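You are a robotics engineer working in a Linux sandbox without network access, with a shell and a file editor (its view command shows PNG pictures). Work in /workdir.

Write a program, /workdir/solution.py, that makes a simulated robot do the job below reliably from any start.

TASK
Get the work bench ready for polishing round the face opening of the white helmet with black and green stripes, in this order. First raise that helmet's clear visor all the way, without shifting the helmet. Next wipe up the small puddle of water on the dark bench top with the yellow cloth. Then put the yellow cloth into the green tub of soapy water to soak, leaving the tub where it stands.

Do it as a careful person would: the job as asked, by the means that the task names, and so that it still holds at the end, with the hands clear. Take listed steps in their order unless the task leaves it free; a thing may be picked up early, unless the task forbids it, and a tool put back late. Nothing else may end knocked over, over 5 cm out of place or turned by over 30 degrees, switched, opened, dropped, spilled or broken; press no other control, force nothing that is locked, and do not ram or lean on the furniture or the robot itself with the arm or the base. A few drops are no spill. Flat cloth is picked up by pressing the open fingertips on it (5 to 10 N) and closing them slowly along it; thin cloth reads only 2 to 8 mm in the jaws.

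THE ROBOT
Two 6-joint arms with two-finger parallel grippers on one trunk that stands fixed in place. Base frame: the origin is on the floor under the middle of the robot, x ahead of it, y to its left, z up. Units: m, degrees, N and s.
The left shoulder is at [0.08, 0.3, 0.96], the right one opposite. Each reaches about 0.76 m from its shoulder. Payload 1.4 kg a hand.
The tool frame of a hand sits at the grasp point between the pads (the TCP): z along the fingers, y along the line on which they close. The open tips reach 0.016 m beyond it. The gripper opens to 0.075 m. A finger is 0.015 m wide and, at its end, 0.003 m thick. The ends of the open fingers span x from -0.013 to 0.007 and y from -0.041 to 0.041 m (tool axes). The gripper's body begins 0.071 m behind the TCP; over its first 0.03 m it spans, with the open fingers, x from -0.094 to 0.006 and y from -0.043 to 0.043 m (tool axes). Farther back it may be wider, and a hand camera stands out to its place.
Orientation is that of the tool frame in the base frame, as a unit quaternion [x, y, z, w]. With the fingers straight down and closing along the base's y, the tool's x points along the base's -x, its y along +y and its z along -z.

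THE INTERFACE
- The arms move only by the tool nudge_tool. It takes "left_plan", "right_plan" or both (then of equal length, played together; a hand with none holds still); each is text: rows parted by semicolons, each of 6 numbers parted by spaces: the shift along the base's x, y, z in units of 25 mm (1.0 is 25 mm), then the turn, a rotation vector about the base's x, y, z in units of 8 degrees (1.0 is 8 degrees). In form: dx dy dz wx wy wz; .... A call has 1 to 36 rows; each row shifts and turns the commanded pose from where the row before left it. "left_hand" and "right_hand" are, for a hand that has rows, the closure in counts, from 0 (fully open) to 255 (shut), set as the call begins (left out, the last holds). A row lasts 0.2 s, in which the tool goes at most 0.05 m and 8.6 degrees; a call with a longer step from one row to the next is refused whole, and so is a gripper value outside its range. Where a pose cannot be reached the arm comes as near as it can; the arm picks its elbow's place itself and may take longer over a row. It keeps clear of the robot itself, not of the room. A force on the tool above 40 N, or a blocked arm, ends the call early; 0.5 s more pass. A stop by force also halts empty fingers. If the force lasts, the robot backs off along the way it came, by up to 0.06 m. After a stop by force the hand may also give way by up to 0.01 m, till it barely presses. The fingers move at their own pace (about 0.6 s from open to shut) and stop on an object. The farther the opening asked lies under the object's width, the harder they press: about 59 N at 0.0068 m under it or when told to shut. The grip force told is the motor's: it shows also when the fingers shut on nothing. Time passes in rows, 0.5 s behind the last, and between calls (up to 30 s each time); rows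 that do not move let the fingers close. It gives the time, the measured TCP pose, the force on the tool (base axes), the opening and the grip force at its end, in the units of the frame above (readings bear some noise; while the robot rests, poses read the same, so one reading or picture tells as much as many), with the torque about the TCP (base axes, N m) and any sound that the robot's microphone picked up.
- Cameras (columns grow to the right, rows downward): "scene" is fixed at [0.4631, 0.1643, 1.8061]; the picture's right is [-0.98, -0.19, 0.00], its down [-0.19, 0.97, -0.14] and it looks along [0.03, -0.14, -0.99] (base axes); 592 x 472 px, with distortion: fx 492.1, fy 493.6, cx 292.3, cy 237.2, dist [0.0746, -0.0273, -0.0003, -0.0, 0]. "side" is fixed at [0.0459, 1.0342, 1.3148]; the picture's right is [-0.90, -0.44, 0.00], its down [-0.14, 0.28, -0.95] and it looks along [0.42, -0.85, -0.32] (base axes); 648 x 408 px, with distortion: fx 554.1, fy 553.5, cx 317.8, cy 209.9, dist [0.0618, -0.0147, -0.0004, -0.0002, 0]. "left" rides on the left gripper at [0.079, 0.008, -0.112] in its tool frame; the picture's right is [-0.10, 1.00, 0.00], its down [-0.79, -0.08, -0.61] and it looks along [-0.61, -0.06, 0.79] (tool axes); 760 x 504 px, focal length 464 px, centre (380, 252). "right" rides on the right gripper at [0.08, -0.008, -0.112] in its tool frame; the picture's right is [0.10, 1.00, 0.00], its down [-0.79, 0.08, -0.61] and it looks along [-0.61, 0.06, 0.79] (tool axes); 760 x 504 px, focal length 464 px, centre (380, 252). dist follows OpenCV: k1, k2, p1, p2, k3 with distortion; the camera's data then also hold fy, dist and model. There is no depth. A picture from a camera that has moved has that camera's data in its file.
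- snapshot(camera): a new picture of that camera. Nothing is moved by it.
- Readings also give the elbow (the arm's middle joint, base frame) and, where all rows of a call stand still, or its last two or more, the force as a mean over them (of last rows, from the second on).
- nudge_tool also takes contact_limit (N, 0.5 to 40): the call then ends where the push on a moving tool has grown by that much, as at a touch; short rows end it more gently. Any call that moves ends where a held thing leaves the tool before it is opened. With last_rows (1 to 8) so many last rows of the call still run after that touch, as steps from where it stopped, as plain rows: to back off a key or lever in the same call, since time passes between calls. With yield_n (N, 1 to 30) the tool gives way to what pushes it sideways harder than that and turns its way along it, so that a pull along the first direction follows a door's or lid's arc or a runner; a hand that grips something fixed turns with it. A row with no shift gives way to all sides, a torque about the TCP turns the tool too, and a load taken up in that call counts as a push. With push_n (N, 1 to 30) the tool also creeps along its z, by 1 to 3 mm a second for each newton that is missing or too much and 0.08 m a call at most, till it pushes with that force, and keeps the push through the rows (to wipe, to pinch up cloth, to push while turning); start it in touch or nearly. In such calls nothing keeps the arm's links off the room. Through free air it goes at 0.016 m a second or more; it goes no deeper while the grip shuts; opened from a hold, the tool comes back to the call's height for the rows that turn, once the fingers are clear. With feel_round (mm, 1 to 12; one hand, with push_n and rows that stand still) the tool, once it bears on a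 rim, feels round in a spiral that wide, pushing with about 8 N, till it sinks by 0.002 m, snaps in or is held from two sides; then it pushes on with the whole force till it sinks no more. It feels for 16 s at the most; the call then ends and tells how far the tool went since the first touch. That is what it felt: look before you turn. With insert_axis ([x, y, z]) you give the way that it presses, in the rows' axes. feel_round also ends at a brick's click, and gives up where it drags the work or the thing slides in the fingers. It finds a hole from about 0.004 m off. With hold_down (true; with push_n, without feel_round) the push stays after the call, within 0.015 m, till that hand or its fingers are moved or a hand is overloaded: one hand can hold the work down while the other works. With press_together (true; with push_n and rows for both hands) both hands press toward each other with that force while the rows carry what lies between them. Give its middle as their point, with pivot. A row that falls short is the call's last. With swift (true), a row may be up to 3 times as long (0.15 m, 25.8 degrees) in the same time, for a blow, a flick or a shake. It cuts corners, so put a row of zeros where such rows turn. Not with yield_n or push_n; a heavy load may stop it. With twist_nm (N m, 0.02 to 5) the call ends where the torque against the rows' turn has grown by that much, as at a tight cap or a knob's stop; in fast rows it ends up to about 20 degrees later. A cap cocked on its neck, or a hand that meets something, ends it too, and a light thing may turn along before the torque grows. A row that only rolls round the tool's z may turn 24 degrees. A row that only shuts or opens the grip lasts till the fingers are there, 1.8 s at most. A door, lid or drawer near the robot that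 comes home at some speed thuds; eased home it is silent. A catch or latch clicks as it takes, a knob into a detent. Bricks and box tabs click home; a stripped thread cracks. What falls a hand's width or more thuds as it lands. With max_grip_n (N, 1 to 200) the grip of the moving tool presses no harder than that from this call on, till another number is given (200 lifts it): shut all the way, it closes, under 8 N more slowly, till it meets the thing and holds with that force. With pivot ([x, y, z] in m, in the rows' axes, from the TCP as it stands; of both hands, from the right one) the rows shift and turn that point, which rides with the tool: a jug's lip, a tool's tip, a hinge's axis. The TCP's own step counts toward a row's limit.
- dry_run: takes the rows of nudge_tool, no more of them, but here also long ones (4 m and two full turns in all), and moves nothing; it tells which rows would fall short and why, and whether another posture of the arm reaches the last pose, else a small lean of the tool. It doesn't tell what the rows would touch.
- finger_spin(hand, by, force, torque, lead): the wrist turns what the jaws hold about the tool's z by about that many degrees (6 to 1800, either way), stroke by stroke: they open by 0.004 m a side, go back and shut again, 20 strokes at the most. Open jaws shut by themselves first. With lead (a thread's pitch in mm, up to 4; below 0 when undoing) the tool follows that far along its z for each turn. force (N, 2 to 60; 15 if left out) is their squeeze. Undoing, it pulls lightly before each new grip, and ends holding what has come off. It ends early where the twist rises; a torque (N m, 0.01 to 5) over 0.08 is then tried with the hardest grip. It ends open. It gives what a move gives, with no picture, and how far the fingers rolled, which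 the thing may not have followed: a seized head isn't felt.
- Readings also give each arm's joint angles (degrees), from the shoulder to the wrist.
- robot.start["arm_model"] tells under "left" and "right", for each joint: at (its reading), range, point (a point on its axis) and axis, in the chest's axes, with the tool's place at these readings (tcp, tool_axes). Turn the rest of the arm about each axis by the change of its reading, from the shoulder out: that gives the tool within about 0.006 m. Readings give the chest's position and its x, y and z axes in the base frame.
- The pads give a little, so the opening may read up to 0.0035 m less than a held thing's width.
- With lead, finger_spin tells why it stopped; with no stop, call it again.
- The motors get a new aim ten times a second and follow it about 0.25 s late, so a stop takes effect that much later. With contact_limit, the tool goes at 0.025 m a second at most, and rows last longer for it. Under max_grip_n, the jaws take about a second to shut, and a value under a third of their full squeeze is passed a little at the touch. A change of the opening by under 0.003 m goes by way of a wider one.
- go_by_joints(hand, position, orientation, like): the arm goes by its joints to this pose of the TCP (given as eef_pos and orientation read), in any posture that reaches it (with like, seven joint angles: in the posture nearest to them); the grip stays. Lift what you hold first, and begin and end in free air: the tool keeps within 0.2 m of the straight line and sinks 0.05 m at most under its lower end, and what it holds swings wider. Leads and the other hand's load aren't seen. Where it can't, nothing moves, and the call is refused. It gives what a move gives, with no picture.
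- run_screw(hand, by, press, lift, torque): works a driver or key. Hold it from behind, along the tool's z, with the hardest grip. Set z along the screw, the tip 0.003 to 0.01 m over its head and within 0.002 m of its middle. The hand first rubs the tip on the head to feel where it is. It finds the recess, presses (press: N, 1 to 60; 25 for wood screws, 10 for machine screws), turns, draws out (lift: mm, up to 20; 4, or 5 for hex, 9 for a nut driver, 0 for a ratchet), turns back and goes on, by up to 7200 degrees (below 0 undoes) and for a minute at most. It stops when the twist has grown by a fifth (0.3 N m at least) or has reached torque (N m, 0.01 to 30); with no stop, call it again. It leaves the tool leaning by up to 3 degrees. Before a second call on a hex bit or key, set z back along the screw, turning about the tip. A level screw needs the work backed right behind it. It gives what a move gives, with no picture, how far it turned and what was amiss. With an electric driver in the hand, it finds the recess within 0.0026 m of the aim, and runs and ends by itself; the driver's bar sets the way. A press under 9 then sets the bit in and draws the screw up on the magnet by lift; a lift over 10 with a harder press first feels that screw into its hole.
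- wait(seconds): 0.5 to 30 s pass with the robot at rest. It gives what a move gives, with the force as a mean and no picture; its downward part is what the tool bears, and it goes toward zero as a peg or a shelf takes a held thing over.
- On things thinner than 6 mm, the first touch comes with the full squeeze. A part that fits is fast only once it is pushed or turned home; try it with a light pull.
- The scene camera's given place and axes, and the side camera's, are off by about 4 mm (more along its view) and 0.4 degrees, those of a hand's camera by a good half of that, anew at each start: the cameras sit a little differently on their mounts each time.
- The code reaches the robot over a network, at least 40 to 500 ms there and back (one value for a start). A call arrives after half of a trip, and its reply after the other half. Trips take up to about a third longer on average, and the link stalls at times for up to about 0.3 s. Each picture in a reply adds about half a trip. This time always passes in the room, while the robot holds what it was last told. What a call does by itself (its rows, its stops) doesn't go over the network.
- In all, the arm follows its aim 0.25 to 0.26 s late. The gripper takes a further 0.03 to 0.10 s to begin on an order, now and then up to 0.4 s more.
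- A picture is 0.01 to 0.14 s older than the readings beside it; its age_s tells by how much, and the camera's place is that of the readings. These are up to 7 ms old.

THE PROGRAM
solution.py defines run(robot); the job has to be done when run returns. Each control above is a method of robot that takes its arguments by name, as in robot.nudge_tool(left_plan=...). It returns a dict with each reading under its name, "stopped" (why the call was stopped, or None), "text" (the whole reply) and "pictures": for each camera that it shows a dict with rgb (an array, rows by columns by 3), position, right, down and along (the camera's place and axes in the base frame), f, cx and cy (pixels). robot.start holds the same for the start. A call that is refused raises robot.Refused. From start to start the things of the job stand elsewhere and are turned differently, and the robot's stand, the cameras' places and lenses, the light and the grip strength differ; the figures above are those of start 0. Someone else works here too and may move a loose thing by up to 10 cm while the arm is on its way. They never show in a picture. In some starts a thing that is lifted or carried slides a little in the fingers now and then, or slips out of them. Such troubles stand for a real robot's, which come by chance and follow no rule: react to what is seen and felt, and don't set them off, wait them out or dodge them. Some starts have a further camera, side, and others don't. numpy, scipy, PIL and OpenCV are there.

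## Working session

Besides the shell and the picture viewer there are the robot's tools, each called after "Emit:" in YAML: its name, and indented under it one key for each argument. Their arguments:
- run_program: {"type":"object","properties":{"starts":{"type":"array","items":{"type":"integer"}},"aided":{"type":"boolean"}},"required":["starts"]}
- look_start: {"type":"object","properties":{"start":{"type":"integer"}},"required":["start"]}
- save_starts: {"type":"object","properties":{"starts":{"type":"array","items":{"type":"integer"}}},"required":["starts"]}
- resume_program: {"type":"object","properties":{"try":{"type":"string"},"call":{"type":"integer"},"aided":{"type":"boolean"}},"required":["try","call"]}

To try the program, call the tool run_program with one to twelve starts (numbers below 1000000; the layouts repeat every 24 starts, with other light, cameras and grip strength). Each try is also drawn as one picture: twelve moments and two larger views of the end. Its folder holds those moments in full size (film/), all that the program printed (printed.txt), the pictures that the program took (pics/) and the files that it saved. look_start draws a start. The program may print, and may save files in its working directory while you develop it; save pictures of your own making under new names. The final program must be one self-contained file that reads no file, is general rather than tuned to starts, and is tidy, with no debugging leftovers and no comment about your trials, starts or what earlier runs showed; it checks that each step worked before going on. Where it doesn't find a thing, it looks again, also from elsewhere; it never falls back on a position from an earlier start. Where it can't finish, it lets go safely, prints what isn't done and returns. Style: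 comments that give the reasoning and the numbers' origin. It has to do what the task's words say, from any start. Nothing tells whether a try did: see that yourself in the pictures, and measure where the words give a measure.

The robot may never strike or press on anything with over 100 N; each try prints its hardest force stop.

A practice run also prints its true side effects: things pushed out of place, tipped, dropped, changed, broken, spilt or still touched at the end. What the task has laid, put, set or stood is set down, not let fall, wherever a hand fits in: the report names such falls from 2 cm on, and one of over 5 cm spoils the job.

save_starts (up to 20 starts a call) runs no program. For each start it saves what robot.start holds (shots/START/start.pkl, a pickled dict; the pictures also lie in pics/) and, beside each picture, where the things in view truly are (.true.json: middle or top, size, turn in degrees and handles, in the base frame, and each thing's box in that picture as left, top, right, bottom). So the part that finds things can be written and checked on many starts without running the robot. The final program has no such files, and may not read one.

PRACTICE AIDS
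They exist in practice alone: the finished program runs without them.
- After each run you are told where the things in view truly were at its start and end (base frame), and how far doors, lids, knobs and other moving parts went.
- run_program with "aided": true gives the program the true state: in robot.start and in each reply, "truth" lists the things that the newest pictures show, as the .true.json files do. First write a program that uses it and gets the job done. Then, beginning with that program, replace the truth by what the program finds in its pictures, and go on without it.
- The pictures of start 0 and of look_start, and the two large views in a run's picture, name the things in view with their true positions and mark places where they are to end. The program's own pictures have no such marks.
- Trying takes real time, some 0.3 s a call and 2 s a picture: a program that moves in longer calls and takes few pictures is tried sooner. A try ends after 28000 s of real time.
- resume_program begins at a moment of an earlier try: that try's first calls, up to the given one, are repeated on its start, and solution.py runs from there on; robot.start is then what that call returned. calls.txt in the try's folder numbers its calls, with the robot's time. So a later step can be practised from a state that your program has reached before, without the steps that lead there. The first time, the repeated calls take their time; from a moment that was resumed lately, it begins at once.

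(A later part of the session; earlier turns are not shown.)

View /workdir/dev/z.png

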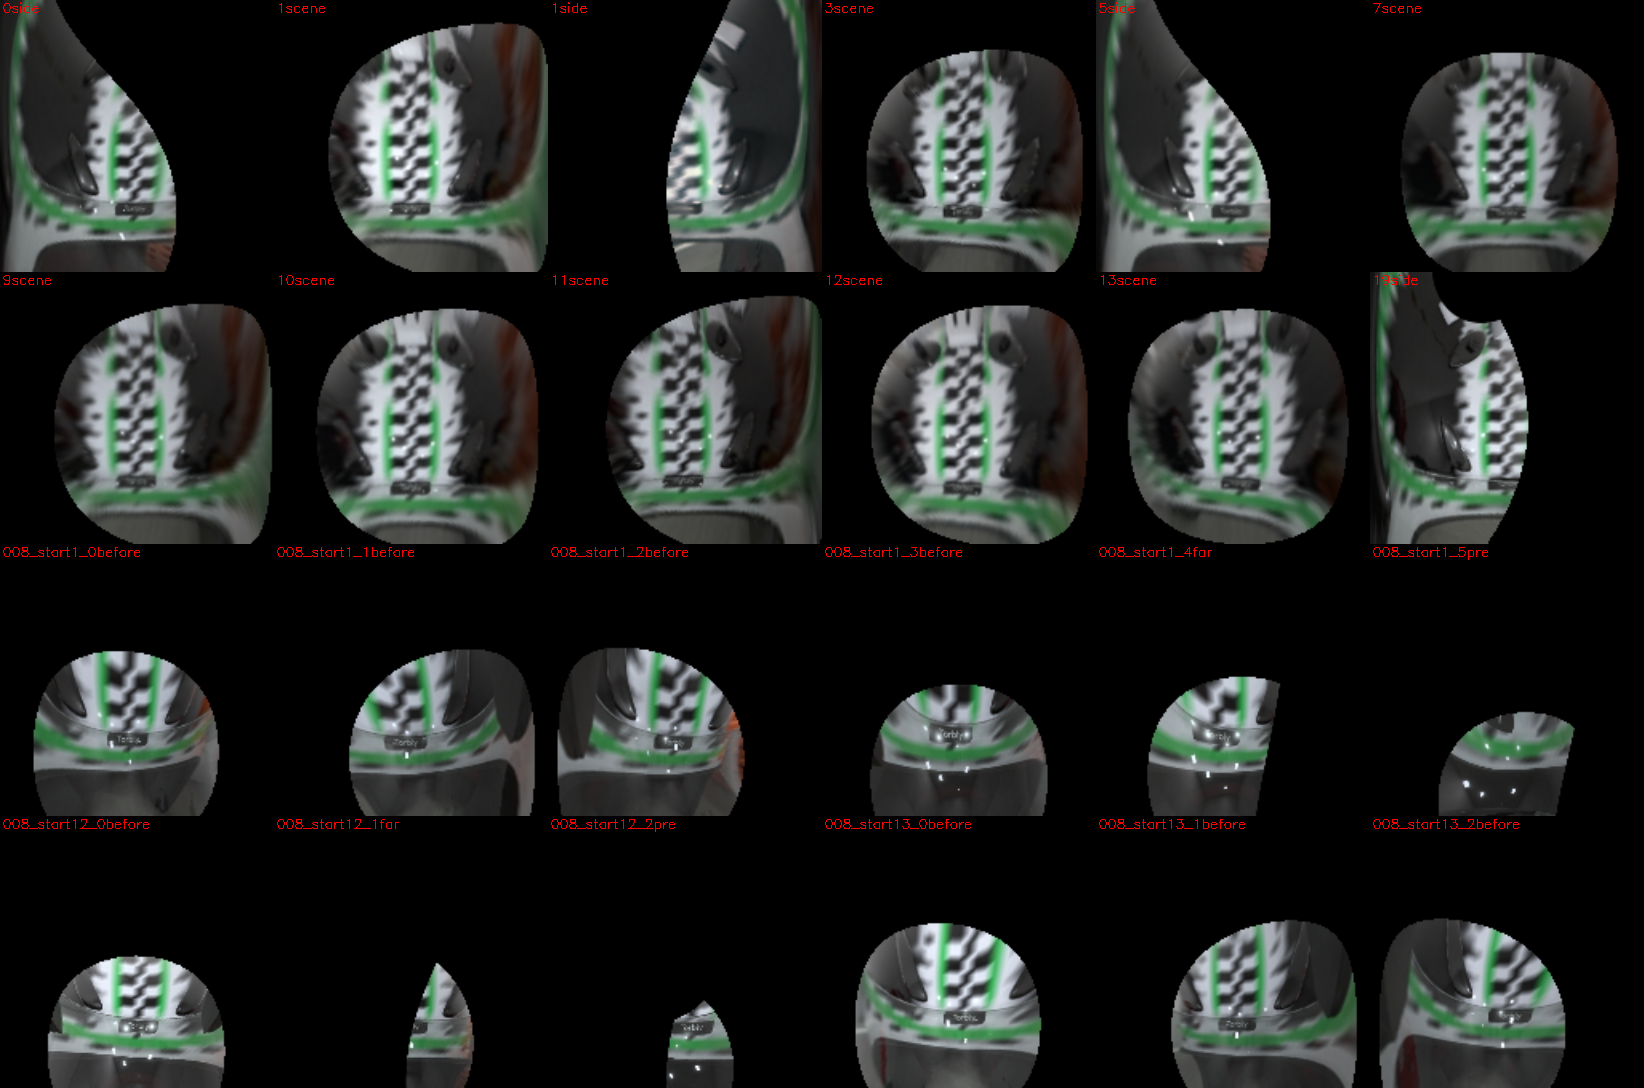

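```bash
cd /workdir; ls; ls dev runs shots; cat dev/kin.py; cat dev/base.py
```

```text
dev
pics
runs
shots
solution.py
start0
dev:
base.py
crop.py
e1.py
e2.py
e3.py
e4.py
e5.py
hdata.py
kin.py
mont.py
scene_0.png
scene_1.png
scene_2.png
side_0.png
side_1.png
side_2.png
summ.py
t1.py
t2.py
t3.py
t4.py
u.py
z.png
z2.png

runs:
003_start0
004_start0
005_start0
006_start0
006_start8
007_start0
008_start1
008_start12
008_start13
008_start3

shots:
0
1
10
11
12
13
14
15
17
18
19
2
20
21
3
5
6
7
8
9
import numpy as np, pickle
from scipy.spatial.transform import Rotation as Rot
from scipy.optimize import least_squares
def rodr(a,t):
    K=np.array([[0,-a[2],a[1]],[a[2],0,-a[0]],[-a[1],a[0],0]])
    return np.eye(3)+np.sin(t)*K+(1-np.cos(t))*K@K
class Kin:
    def __init__(s,start,hand):
        m=start['arm_model'][hand]; k=[i for i,a in enumerate(m['axis']) if np.any(a)]
        s.k=k; s.at=np.array(m['at'])[k]; s.lim=np.array(m['range'])[k]
        s.pt=np.array(m['point'])[k]+start['chest position']; s.ax=np.array(m['axis'])[k]; s.ax/=np.linalg.norm(s.ax,axis=1)[:,None]
        s.p0=np.array(m['tcp'])+start['chest position']; s.R0=Rot.from_matrix(np.array(m['tool_axes']).T).as_matrix()
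    def fk(s,q,full=False):
        R=np.eye(3);t=np.zeros(3);P=[];A=[]
        for p,a,d in zip(s.pt,s.ax,np.radians(q-s.at)):
            P.append(R@p+t);A.append(R@a)
            r=rodr(a,d); t=t+R@(p-r@p); R=R@r
        if full: return R@s.p0+t,R@s.R0,np.array(P),np.array(A)
        return R@s.p0+t,R@s.R0
    def ik(s,p,R,q=None):
        q=s.at.copy() if q is None else q.copy()
        for i in range(60):
            pp,RR,P,A=s.fk(q,True)
            e=np.r_[p-pp,0.2*Rot.from_matrix(R@RR.T).as_rotvec()]
            if np.linalg.norm(e)<2e-4: break
            J=np.vstack([np.cross(A,pp-P).T,0.2*A.T])
            d=np.degrees(np.linalg.solve(J.T@J+1e-4*np.eye(6),J.T@e)); d*=min(1,25/np.abs(d).max())
            q=np.clip(q+d,s.lim[:,0],s.lim[:,1])
        return q,np.linalg.norm(e)
def tool(yaw,tilt,roll):
    # yaw: heading, tilt: 0 = straight down, 90 = level outward ; roll about z
    return (Rot.from_euler('z',yaw,degrees=True)*Rot.from_euler('y',180-tilt,degrees=True)*Rot.from_euler('z',roll,degrees=True)).as_matrix()

class Arm:
    def __init__(s,robot,hand):
        s.robot=robot; s.hand=hand; s.last=robot.start; s.kin=Kin(robot.start,hand)
        s.cp,s.cR=s.pose()
    def pose(s):
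        return np.array(s.last[s.hand+'_eef_pos']),Rot.from_quat(s.last[s.hand+'_orientation']).as_matrix()
    def report(s,tag):
        p,R=s.pose()
        print(tag,s.hand[0],'t',s.last['clock'],'at',p.round(4),'err',((p-s.cp)*1000).round(1),Rot.from_matrix(R@s.cR.T).as_rotvec(degrees=True).round(1),'F',s.last[s.hand+'_force'],'gap',s.last[s.hand+'_finger_gap'],s.last[s.hand+'_grasp_force'],s.last['stopped'] or '',[l for l in s.last['text'].split('\n') if not l.startswith(('left','right','chest','clock'))] or '')
    def path(s,poses,grip=None,step=0.03,turn=7.0,rest=0,tag='',**kw):
        rows=[];p0,R0=s.cp,s.cR
        for p,R in poses:
            p=np.array(p,float)
            w=Rot.from_matrix(R@R0.T).as_rotvec(degrees=True)
            n=max(1,int(np.ceil(max(np.linalg.norm(p-p0)/step,np.linalg.norm(w)/turn))))
            rows+=[np.r_[(p-p0)/0.025,w/8]/n]*n; p0,R0=p,R
        rows+=[np.zeros(6)]*rest
        for i in range(0,len(rows),36):
            a={s.hand+'_plan':';'.join(' '.join('%.4f'%v for v in r) for r in rows[i:i+36])}
            if grip is not None: a[s.hand+'_hand']=grip
            s.last=s.robot.nudge_tool(**a,**kw)
            if s.last['stopped']: break
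        s.cp,s.cR=p0,R0; s.report(tag)
        if 'push_n' in kw or s.last['stopped']: s.cp=np.r_[s.cp[:2],s.pose()[0][2]]
        return s.last
    def go(s,p,R=None,**kw):
        return s.path([(p,s.cR if R is None else R)],**kw)
    def joints(s,p,R):
        s.last=s.robot.go_by_joints(hand=s.hand,position=[float(x) for x in p],orientation=[float(x) for x in Rot.from_matrix(R).as_quat()],like=s.last[s.hand+'_joint angles'])
        s.cp,s.cR=np.array(p,float),R; s.report('joints')
def truth(r,name):
    for t in r.get('truth',[]):
        if t['name']==name: return t
```

```bash
cd /workdir; cat dev/u.py; cat dev/hdata.py; cat dev/t4.py; cat dev/e5.py
```

```text
import cv2,numpy as np,json,glob,os,pickle,sys
from scipy.spatial.transform import Rotation as Rot
np.set_printoptions(precision=4,suppress=True,linewidth=160)
def load(path):
    j=json.load(open(path.replace('.png','.json'))); j['rgb']=cv2.imread(path)[...,::-1].copy(); return j
class Cam:
    def __init__(s,j):
        s.rgb=j['rgb']; s.p=np.array(j['position'],float)
        s.R=Rot.from_matrix(np.array([j['right'],j['down'],j['along']]).T).as_matrix()
        s.K=np.array([[j['f'],0,j['cx']],[0,j.get('fy',j['f']),j['cy']],[0,0,1.]]); s.d=np.array(j.get('dist',np.zeros(5)),float)
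    def proj(s,P):
        c=(np.asarray(P,float)-s.p)@s.R; x=c[...,:2]/c[...,2:]; r=(x**2).sum(-1,keepdims=True)
        x=x*(1+s.d[0]*r+s.d[1]*r*r)
        return x*[s.K[0,0],s.K[1,1]]+s.K[:2,2]
    def ray(s,uv):
        x=cv2.undistortPoints(np.asarray(uv,float).reshape(-1,1,2),s.K,s.d).reshape(-1,2)
        return np.c_[x,np.ones(len(x))]@s.R.T
    def onz(s,uv,z):
        r=s.ray(uv); return s.p+r*((z-s.p[2])/r[:,2])[:,None]
def things(s):
    T={}
    for f in glob.glob(f'/workdir/shots/{s}/pics/*.true.json'):
        for t in json.load(open(f))['things']: T[t['name']]=t
    return T
def hframe(s):
    v=things(s)['white helmet visor']; o=np.array(v['pivot'])
    yaw=180-2.3 if v['axis'][1]>0.9 else 180+42.7
    return o,Rot.from_euler('z',yaw,degrees=True).as_matrix()
def starts(): return sorted(int(x) for x in os.listdir('/workdir/shots') if os.path.exists(f'/workdir/shots/{x}/start.pkl'))
def shot(s,c): return Cam(load(f'/workdir/shots/{s}/pics/000_{c}.png'))
def zoom(cam,c,half,n=600,gamma=0.7):
    z=(np.array(c)-cam.p)@cam.R[:,2]; u,v=cam.proj(c); k=n/(2*half*cam.K[0,0]/z)
    M=np.array([[k,0,n/2-k*u],[0,k,n/2-k*v]])
    o=cv2.warpAffine(cam.rgb[...,::-1],M,(n,n),flags=cv2.INTER_CUBIC)
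    return (255*(o/255.)**gamma).astype(np.uint8),(lambda P: cam.proj(P)*k+M[:,2])
def poly(im,uv,col,closed=False,th=1): cv2.polylines(im,[np.round(np.asarray(uv)*16).astype(np.int32)],closed,col,th,cv2.LINE_AA,4)
def dots(im,uv,col,r=1.5):
    for p in np.asarray(uv).reshape(-1,2):
        if np.all(np.abs(p)<1e4): cv2.circle(im,tuple(np.round(p*16).astype(int)),int(r*16),col,-1,cv2.LINE_AA,4)
def tile(ims,cols):
    ims=list(ims)
    while len(ims)%cols: ims.append(ims[0]*0)
    return np.vstack([np.hstack(ims[i:i+cols]) for i in range(0,len(ims),cols)])
from u import *
def wb(rgb):
    a=rgb.astype(np.float32); s=a[::4,::4].reshape(-1,3); g=np.ones(3)
    s=s[(s.min(1)>25)&(s.max(1)<245)]
    for tol in (.5,.2,.1):
        t=s*g; m=(t.max(1)-t.min(1))<tol*t.mean(1); mean=s[m].mean(0); g=mean.mean()/mean
    return a*g.astype(np.float32)
def views():
    V=[]
    for s in starts():
        o,R=hframe(s)
        for c in ('scene','side'):
            if os.path.exists(f'/workdir/shots/{s}/pics/000_{c}.png'): V.append(dict(name=f'{s}{c}',cam=shot(s,c),o=o,R=R,hand=False,visor=19.8,exact=True))
    for d in sorted(glob.glob('/workdir/runs/*/log.pkl')):
        if int(d.split('/')[3][:3])<8: continue
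        L=pickle.load(open(d,'rb'))
        if not isinstance(L,list) or 'piv0' not in L[0]: continue
        for i,e in enumerate(L):
            if not e['visor']: continue
            v=e['visor']; o=np.array(v['pivot']); hy=e['hy']
            moved=np.linalg.norm(o-e['piv0'])>.0015
            if moved: hy=np.degrees(np.arctan2(v['axis'][0],-v['axis'][1]))
            V.append(dict(name=d.split('/')[3]+'_%d'%i+e['tag'],cam=Cam(e['pic']),o=o,R=Rot.from_euler('z',hy,degrees=True).as_matrix(),hand=e['cam'] in('left','right'),visor=v['now'],tcp=e['pose'][0],tR=e['pose'][1],exact=not moved,tag=e['tag']))
    return V
from hdata import *
V=views(); print(len(V))
phi,psi=np.meshgrid(np.radians(np.arange(160,-10,-1.)),np.radians(np.arange(-85,86,1.)),indexing='ij')
D=np.stack([np.cos(psi)*np.cos(phi),np.sin(psi),np.cos(psi)*np.sin(phi)],-1)
ax=np.array([.142,.120,.135]); P=D/np.linalg.norm(D/ax,axis=-1,keepdims=True); N=P/ax**2; N/=np.linalg.norm(N,axis=-1,keepdims=True)
ims=[]
for v in [v for v in V if v['name'] in('1scene','3scene','7scene','9scene','10scene','11scene','12scene','13scene','0side','5side','1side','19side')]+[v for v in V if v.get('tag') in('before','far','pre')][:12]:
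    W=v['o']+P@v['R'].T; uv=v['cam'].proj(W).astype(np.float32); d=v['cam'].p-W; d/=np.linalg.norm(d,axis=-1,keepdims=True)
    im=cv2.remap(wb(v['cam'].rgb)[...,::-1],uv[...,0],uv[...,1],cv2.INTER_LINEAR)*((d*(N@v['R'].T)).sum(-1)>.2)[...,None]
    im=cv2.resize(np.clip(im,0,255).astype(np.uint8),None,fx=1.6,fy=1.6); cv2.putText(im,v['name'],(2,12),0,.45,(0,0,255)); ims.append(im)
cv2.imwrite('z.png',tile(ims,6))
def run(robot):
    np.set_printoptions(suppress=True,linewidth=160)
    L=Arm(robot,'left'); log=[]; rng=np.random.default_rng(int(robot.start['pictures']['scene']['f']*10))
    v=truth(robot.start,'white helmet visor'); piv=np.array(v['pivot']); hy=180-2.3 if v['axis'][1]>.9 else 222.7
    H=Rot.from_euler('z',hy,degrees=True).as_matrix()
    def snap(tag,cam='left'):
        r=robot.snapshot(camera=cam); v=truth(r,'white helmet visor'); h=truth(r,'white helmet')
        log.append(dict(tag=tag,cam=cam,pic=r['pictures'][cam],visor=v,helmet=h,pose=L.pose(),cmd=(L.cp,L.cR),q=L.last['left_joint angles'],hy=hy,piv0=piv))
        print('    ',tag,v and (v['now'],v['pivot']),h and (h['centre'],h['yaw'],h['tilt']))
    W=lambda p:piv+H@np.array(p)
    def aim(campos,target,roll):
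        # put the camera at campos, looking at target
        d=target-campos; d/=np.linalg.norm(d); best=None
        along=np.array([-.61,-.06,.79])
        from scipy.optimize import least_squares
        x=least_squares(lambda x: tool(x[0],x[1],roll)@along-d,[hy-180,50]).x
        R=tool(x[0],x[1],roll); return campos-R@[.079,.008,-.112],R
    def tour(tag,views):
        for c,t,roll in views:
            p,R=aim(W(c),W(t),roll); q,e=L.kin.ik(p,R,np.array(L.last['left_joint angles'])[L.kin.k])
            if e>1e-3: print('skip',c); continue
            q0=np.array(L.last['left_joint angles'])[L.kin.k]
            L.path([L.kin.fk(q0+(q-q0)*t) for t in np.linspace(0,1,5)[1:]],grip=rng.choice([0,255]).item() if roll else 0,step=.04,turn=8); snap(tag)
    L.go(L.cp+[0,0,.09])
    views=[([.45,-.05,.25],[.05,0,.07],0),([.36,0,.3],[.05,0,.07],0),([.42,.14,.2],[.05,0,.07],0),([.42,-.15,.2],[.05,0,.07],0),([.45,0,.1],[.05,0,.08],0)]
    tour('before',views)
    sign=-1 if hy>200 or piv[1]>.1 and piv[0]>.88 else (1 if piv[1]<.1 else -1)
    R=tool(hy-180-12,70,90*sign)
    def at(angle,depth,below=0.):
        el=np.radians(angle-29.4); e=np.array([np.cos(el),0,np.sin(el)]); t=np.array([-e[2],0,e[0]])
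        return W(.205*e-(below+.006)*t)+R[:,2]*(depth-.016)
    L.go(W([.36,-.03,.1]),R,grip=255); snap('far')
    L.go(at(19.8,-.04,.016),R); snap('pre')
    L.go(at(19.8,.022,.016),R,step=.015); snap('in')
    prev=15
    for a in (30,45,60,68,71,73,75,76.5,78):
        A=np.linspace(prev,a,int((a-prev)/2.5)+2)[1:]; prev=a
        L.path([(at(x,.024-max(0,x-68)*.0012),R) for x in A],step=.02); snap('lift%g'%a)
    L.go(L.cp-[0,0,.015],R,step=.01); snap('down')
    L.go(L.cp-R[:,2]*.05,R); snap('back')
    L.go(L.cp-R[:,2]*.05-[0,0,.03],R); snap('back2')
    L.go(W([.36,-.03,.15]),R); snap('far2')
    tour('after',views); snap('end','scene'); snap('end','side')
    pickle.dump(log,open('log.pkl','wb'))
```

```bash
cd /workdir; cat dev/mont.py dev/crop.py; ls runs/008_start1/pics | head -50; cat shots/0/pics/000_scene.true.json | head -c 5000
```

```text
import sys,cv2,numpy as np
# mont.py out cols width files...
out,cols,w=sys.argv[1],int(sys.argv[2]),int(sys.argv[3]); ims=[]
for f in sys.argv[4:]:
    im=cv2.imread(f); h=int(w*504/760); k=min(w/im.shape[1],h/im.shape[0]); im=cv2.resize(im,None,fx=k,fy=k,interpolation=cv2.INTER_AREA if k<1 else cv2.INTER_CUBIC)
    c=np.zeros((h,w,3),np.uint8); c[:im.shape[0],:im.shape[1]]=im[:h,:w]
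    p=f.split('/'); cv2.putText(c,(p[1] if len(p)>2 else '')+' '+p[-1][:-4],(4,16),0,0.5,(0,0,255),1); ims.append(c)
while len(ims)%cols: ims.append(ims[0]*0)
cv2.imwrite(out,np.vstack([np.hstack(ims[i:i+cols]) for i in range(0,len(ims),cols)]))
import sys,cv2,numpy as np
from u import tile
out,cols,k,x0,y0,x1,y1=sys.argv[1],int(sys.argv[2]),float(sys.argv[3]),*map(int,sys.argv[4:8]); ims=[]
for f in sys.argv[8:]:
    im=cv2.resize(cv2.imread(f)[y0:y1,x0:x1],None,fx=k,fy=k,interpolation=cv2.INTER_CUBIC); im=(255*(im/255.)**.7).astype(np.uint8); cv2.putText(im,f.split('/')[-1][:-4],(4,16),0,0.5,(0,0,255),1); ims.append(im)
cv2.imwrite(out,tile(ims,cols))
000_left.json
000_left.png
000_right.json
000_right.png
000_scene.json
000_scene.png
000_side.json
000_side.png
003_left.json
003_left.png
006_left.json
006_left.png
008_left.json
008_left.png
010_left.json
010_left.png
013_left.json
013_left.png
015_left.json
015_left.png
017_left.json
017_left.png
020_left.json
020_left.png
022_left.json
022_left.png
024_left.json
024_left.png
027_left.json
027_left.png
029_left.json
029_left.png
031_left.json
031_left.png
033_left.json
033_left.png
035_left.json
035_left.png
038_left.json
038_left.png
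040_left.json
040_left.png
042_left.json
042_left.png
044_left.json
044_left.png
047_left.json
047_left.png
049_left.json
049_left.png
{"time_s": 0.0, "things": [{"name": "white helmet visor", "centre": [0.794, 0.165, 0.887], "handles": [[0.718, 0.099, 0.838]], "moves": "turns", "axis": [0.04, 1.0, 0.0], "pivot": [0.902, 0.16, 0.876], "now": 19.8, "shut_open": [0.0, 75.0], "box": [29, 187, 179, 336]}, {"name": "yellow polishing cloth", "centre": [0.513, 0.293, 0.753], "corners": [[0.588, 0.25, 0.755], [0.568, 0.349, 0.755], [0.431, 0.333, 0.753], [0.442, 0.26, 0.757]], "top_z": 0.765, "box": [222, 335, 272, 386]}, {"name": "green tub", "centre": [0.475, -0.095, 0.814], "size": [0.129, 0.215, 0.128], "yaw": -67.0, "tilt": 0, "foot_top_z": [0.75, 0.878], "box": [258, 133, 372, 216]}, {"name": "grey helmet visor", "centre": [0.638, 0.543, 0.86], "handles": [[0.708, 0.497, 0.808]], "moves": "turns", "axis": [-1.0, 0.0, 0.0], "pivot": [0.638, 0.628, 0.874], "now": -0.0, "shut_open": [0.0, 75.0], "box": [108, 451, 211, 479]}, {"name": "orange applicator sponge", "centre": [0.662, 0.108, 0.762], "corners": [[0.687, 0.12, 0.765], [0.643, 0.128, 0.765], [0.637, 0.096, 0.765], [0.681, 0.088, 0.765]], "top_z": 0.774, "box": [195, 250, 222, 273]}, {"name": "paper cup", "centre": [0.747, 0.349, 0.781], "size": [0.072, 0.07, 0.056], "yaw": -68.0, "tilt": 1, "foot_top_z": [0.752, 0.809], "box": [115, 353, 157, 393]}, {"name": "grey buffing cloth", "centre": [0.717, -0.154, 0.759], "corners": [[0.766, -0.272, 0.762], [0.794, -0.036, 0.767], [0.629, -0.054, 0.763], [0.686, -0.279, 0.759]], "top_z": 0.774, "box": [160, 84, 240, 196]}, {"name": "chin strap ring", "centre": [0.701, 0.495, 0.755], "size": [0.029, 0.03, 0.012], "yaw": -90.0, "tilt": 0, "foot_top_z": [0.749, 0.762], "box": [136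, 441, 155, 455]}, {"name": "tissue scrap", "centre": [0.774, 0.392, 0.754], "corners": [[0.785, 0.385, 0.753], [0.784, 0.4, 0.752], [0.763, 0.4, 0.752], [0.763, 0.383, 0.752]], "top_z": 0.757, "box": [120, 387, 130, 393]}, {"name": "black and yellow helmet", "centre": [0.478, -0.409, 0.483], "size": [0.256, 0.283, 0.259], "yaw": 180.0, "tilt": 0, "foot_top_z": [0.354, 0.613], "box": [283, 49, 375, 127]}, {"name": "matt black helmet", "centre": [0.67, -0.627, 0.764], "size": [0.256, 0.288, 0.259], "yaw": 0.0, "tilt": 0, "foot_top_z": [0.635, 0.894], "box": [233, -4, 301, 22]}, {"name": "grey helmet", "centre": [0.638, 0.629, 0.879], "size": [0.256, 0.283, 0.259], "yaw": 0.0, "tilt": 0, "foot_top_z": [0.75, 1.009], "box": [121, 473, 169, 479]}, {"name": "black and yellow helmet visor", "centre": [0.478, -0.315, 0.453], "handles": [[0.408, -0.272, 0.381]], "moves": "turns", "axis": [1.0, 0.0, 0.0], "pivot": [0.478, -0.408, 0.478], "now": -0.0, "shut_open": [0.0, 75.0], "box": [279, 85, 379, 128]}]}
```

View /workdir/dev/z.png

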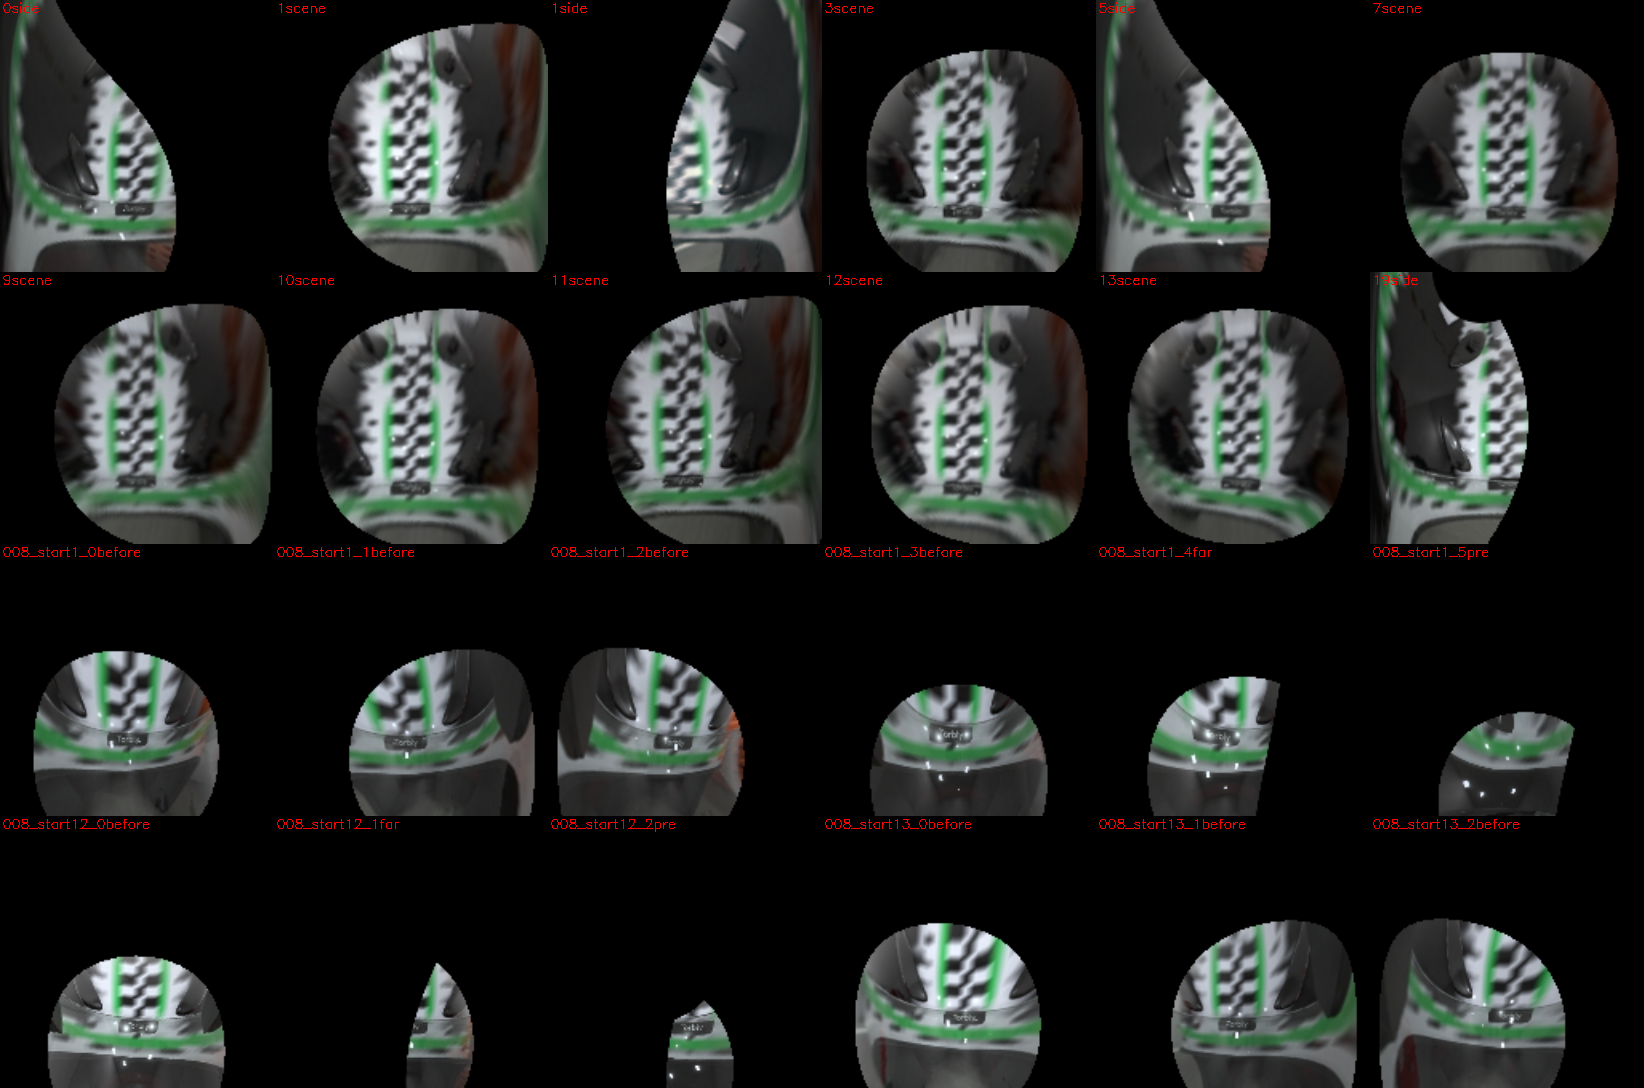

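View /workdir/dev/scene_0.png

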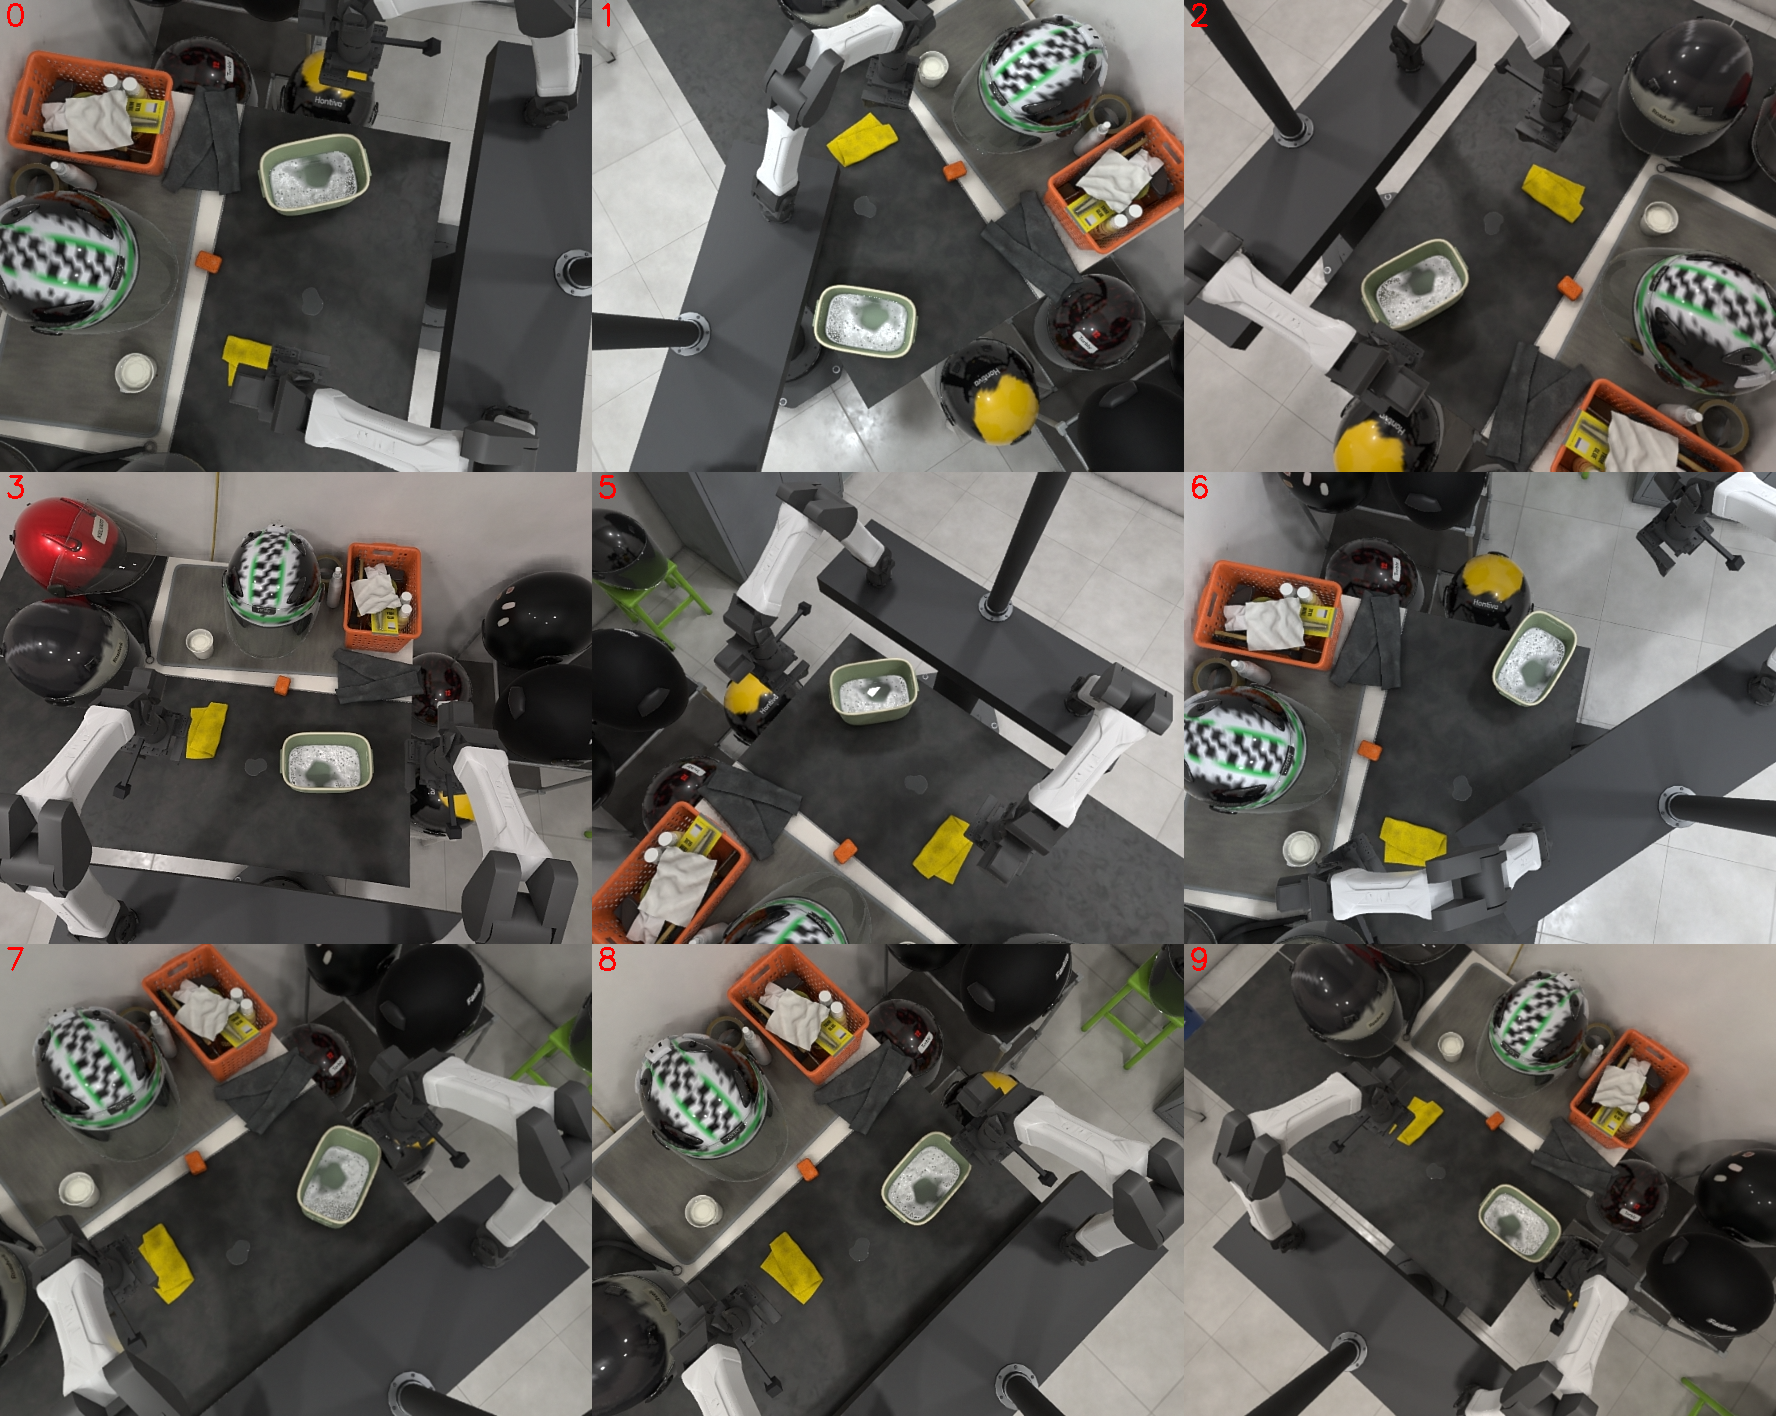

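```bash
cd /workdir; python dev/mont.py dev/z.png 5 380 runs/008_start1/pics/0[0-9][0-9]_left.png; cat runs/008_start1/printed.txt | cut -c1-220 | head -80
```

```text
 l t 1.3 at [0.1867 0.6251 0.9657] err [-0.2 -1.3 -7. ] [-0.7  0.3  0.1] F [-0.6, -0.7, -3.2] gap 0.0749 0.1  
 l t 3.5 at [0.295  0.5194 1.0634] err [-0.2  1.3 -1.3] [-0.3  0.6 -0.2] F [1.0, 0.8, 0.6] gap 0.0749 0.1  
     before (19.8, [0.56, 0.715, 0.876]) ([0.56, 0.716, 0.881], -47.0, 0)
skip [0.36, 0, 0.3]
 l t 5.2 at [0.3997 0.4412 1.0284] err [-3.9 -1.   0.9] [-0.3 -0.  -0.4] F [-0.4, 1.5, -0.1] gap 0.0749 0.1  
     before (19.8, [0.56, 0.715, 0.876]) ([0.56, 0.716, 0.881], -47.0, 0)
 l t 7.7 at [0.2687 0.5844 1.0262] err [-1.2 -1.4 -1.7] [-0.2  0.4  0.3] F [3.5, 4.1, 3.4] gap 0.0749 0.0  
     before (19.8, [0.56, 0.715, 0.876]) ([0.56, 0.716, 0.881], -47.0, 0)
 l t 9.6 at [0.3293 0.502  0.963 ] err [-0.3 -0.7 -0.2] [-0.4  0.6 -0.3] F [3.1, 2.5, 1.3] gap 0.0749 0.1  
     before (19.8, [0.56, 0.715, 0.876]) ([0.56, 0.716, 0.881], -47.0, 0)
 l t 13.0 at [0.2745 0.4923 0.9761] err [-0.6 -0.6  0.1] [-0.2  0.6 -0.1] F [0.7, 2.1, 1.3] gap 0.0001 38.1  
     far (19.8, [0.56, 0.715, 0.876]) ([0.56, 0.716, 0.881], -47.0, 0)
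 l t 15.1 at [0.368  0.5513 0.8416] err [-0.9 -2.2  2.3] [ 0.3  0.1 -0.3] F [-1.5, -1.4, 5.1] gap 0.0001 38.1  
     pre (19.8, [0.56, 0.715, 0.876]) ([0.56, 0.716, 0.881], -47.0, 0)
 l t 16.9 at [0.4179 0.5815 0.8223] err [-1.1 -1.8  4.2] [ 0.9 -0.2 -0.2] F [-3.0, -2.4, 4.4] gap 0.0001 38.1  
     in (19.8, [0.56, 0.715, 0.876]) ([0.56, 0.716, 0.881], -47.0, 0)
 l t 19.2 at [0.412  0.5742 0.8536] err [ -3.8  -5.6 -15.8] [-2.1  2.3 -0.1] F [1.1, 2.6, -6.5] gap 0.0001 38.7  
     lift30 (22.7, [0.56, 0.715, 0.876]) ([0.56, 0.716, 0.881], -47.0, 0)
 l t 21.4 at [0.4108 0.5744 0.8973] err [ -9.4  -9.4 -25.3] [-3.4  3.4  0.2] F [-0.6, -0.1, -4.0] gap 0.0001 38.3  
     lift45 (34.9, [0.56, 0.716, 0.876]) ([0.56, 0.716, 0.881], -47.0, 0)
 l t 23.7 at [0.4276 0.5898 0.9513] err [ -6.9  -7.3 -21.2] [-2.6  2.7 -0.2] F [-0.2, 0.4, -4.5] gap 0.0001 38.3  
     lift60 (51.0, [0.566, 0.722, 0.876]) ([0.567, 0.722, 0.881], -48.0, 0)
 l t 25.4 at [0.4413 0.6016 0.9791] err [ -4.7  -6.1 -17.4] [-1.9  2.  -0.3] F [-3.8, -2.4, -3.2] gap 0.0001 37.9  
     lift68 (61.1, [0.566, 0.722, 0.876]) ([0.567, 0.722, 0.881], -48.0, 0)
 l t 26.6 at [0.4443 0.6046 0.9861] err [ -3.7  -5.8 -20. ] [-2.1  2.2 -0.4] F [0.2, 0.4, -3.1] gap 0.0001 37.9  
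     lift71 (63.5, [0.566, 0.722, 0.876]) ([0.567, 0.722, 0.881], -48.0, 0)
 l t 27.7 at [0.4459 0.606  0.9902] err [ -3.6  -6.5 -22.1] [-2.5  2.4 -0.4] F [-1.4, -1.5, -5.4] gap 0.0001 38.2  
     lift73 (64.6, [0.566, 0.722, 0.876]) ([0.567, 0.722, 0.881], -48.0, 0)
 l t 28.8 at [0.4482 0.6096 0.9967] err [ -2.9  -5.  -21.7] [-2.4  2.4 -0.2] F [-0.5, -0.5, -3.7] gap 0.0001 37.7  
     lift75 (66.8, [0.566, 0.722, 0.876]) ([0.567, 0.722, 0.881], -48.0, 0)
 l t 29.9 at [0.4494 0.6106 1.0011] err [ -3.   -5.7 -21.7] [-2.4  2.4 -0.2] F [-1.2, -0.2, -4.6] gap 0.0001 38.3  
     lift76.5 (67.9, [0.566, 0.722, 0.876]) ([0.567, 0.722, 0.881], -48.0, 0)
 l t 30.9 at [0.4503 0.6128 1.0068] err [ -3.5  -5.3 -20.4] [-2.2  2.3 -0.2] F [0.4, 2.0, -3.5] gap 0.0001 37.8  
     lift78 (69.4, [0.566, 0.722, 0.876]) ([0.567, 0.722, 0.881], -48.0, 0)
 l t 32.2 at [0.4518 0.6134 1.0093] err [-2.  -4.7 -2.9] [-0.9  1.2 -0.3] F [0.0, 1.7, 2.1] gap 0.0001 37.8  
     down (70.4, [0.566, 0.722, 0.876]) ([0.567, 0.722, 0.881], -48.0, 0)
 l t 33.5 at [0.4151 0.5941 1.0309] err [ 1.7 -0.   1.6] [ 0.2 -0.1  0.4] F [3.8, 3.8, 0.6] gap 0.0001 38.0  
     back (70.4, [0.566, 0.722, 0.876]) ([0.567, 0.722, 0.881], -48.0, 0)
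 l t 34.7 at [0.3737 0.5702 1.0136] err [ 0.7  0.1 -2.8] [-0.7  0.5  0.3] F [3.9, 4.7, 1.5] gap 0.0001 38.8  
     back2 (70.4, [0.566, 0.722, 0.876]) ([0.567, 0.722, 0.881], -48.0, 0)
 l t 36.7 at [0.2753 0.4935 1.0297] err [0.2 0.6 3.7] [ 0.7 -0.2  0.2] F [2.4, 1.4, 0.4] gap 0.0001 38.4  
     far2 (70.4, [0.566, 0.722, 0.876]) ([0.567, 0.722, 0.881], -48.0, 0)
 l t 40.3 at [0.2954 0.517  1.0637] err [ 0.2 -1.1 -1. ] [-0.2 -0.8  0.2] F [-3.9, -2.6, -5.0] gap 0.0751 0.1  
     after (70.4, [0.566, 0.722, 0.876]) ([0.567, 0.722, 0.881], -48.0, 0)
skip [0.36, 0, 0.3]
 l t 42.0 at [0.4007 0.439  1.0253] err [-2.9 -3.2 -2.2] [-0.1 -0.1 -0.4] F [-7.8, -0.2, -4.9] gap 0.0751 0.0  
     after (70.4, [0.566, 0.722, 0.876]) ([0.567, 0.722, 0.881], -48.0, 0)
 l t 44.5 at [0.2684 0.5856 1.0272] err [-1.5 -0.2 -0.7] [-0.2  0.3  0.4] F [1.4, 1.4, 0.7] gap 0.0751 0.0  
     after (70.4, [0.566, 0.722, 0.876]) ([0.567, 0.722, 0.881], -48.0, 0)
 l t 46.5 at [0.3289 0.5023 0.964 ] err [-0.7 -0.4  0.8] [-0.4  0.3 -0.4] F [2.0, 2.8, 4.3] gap 0.0751 0.1  
     after (70.4, [0.566, 0.722, 0.876]) ([0.567, 0.722, 0.881], -48.0, 0)
     end (70.4, [0.566, 0.722, 0.876]) ([0.567, 0.722, 0.881], -48.0, 0)
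     end (70.4, [0.566, 0.722, 0.876]) ([0.567, 0.722, 0.881], -48.0, 0)
```

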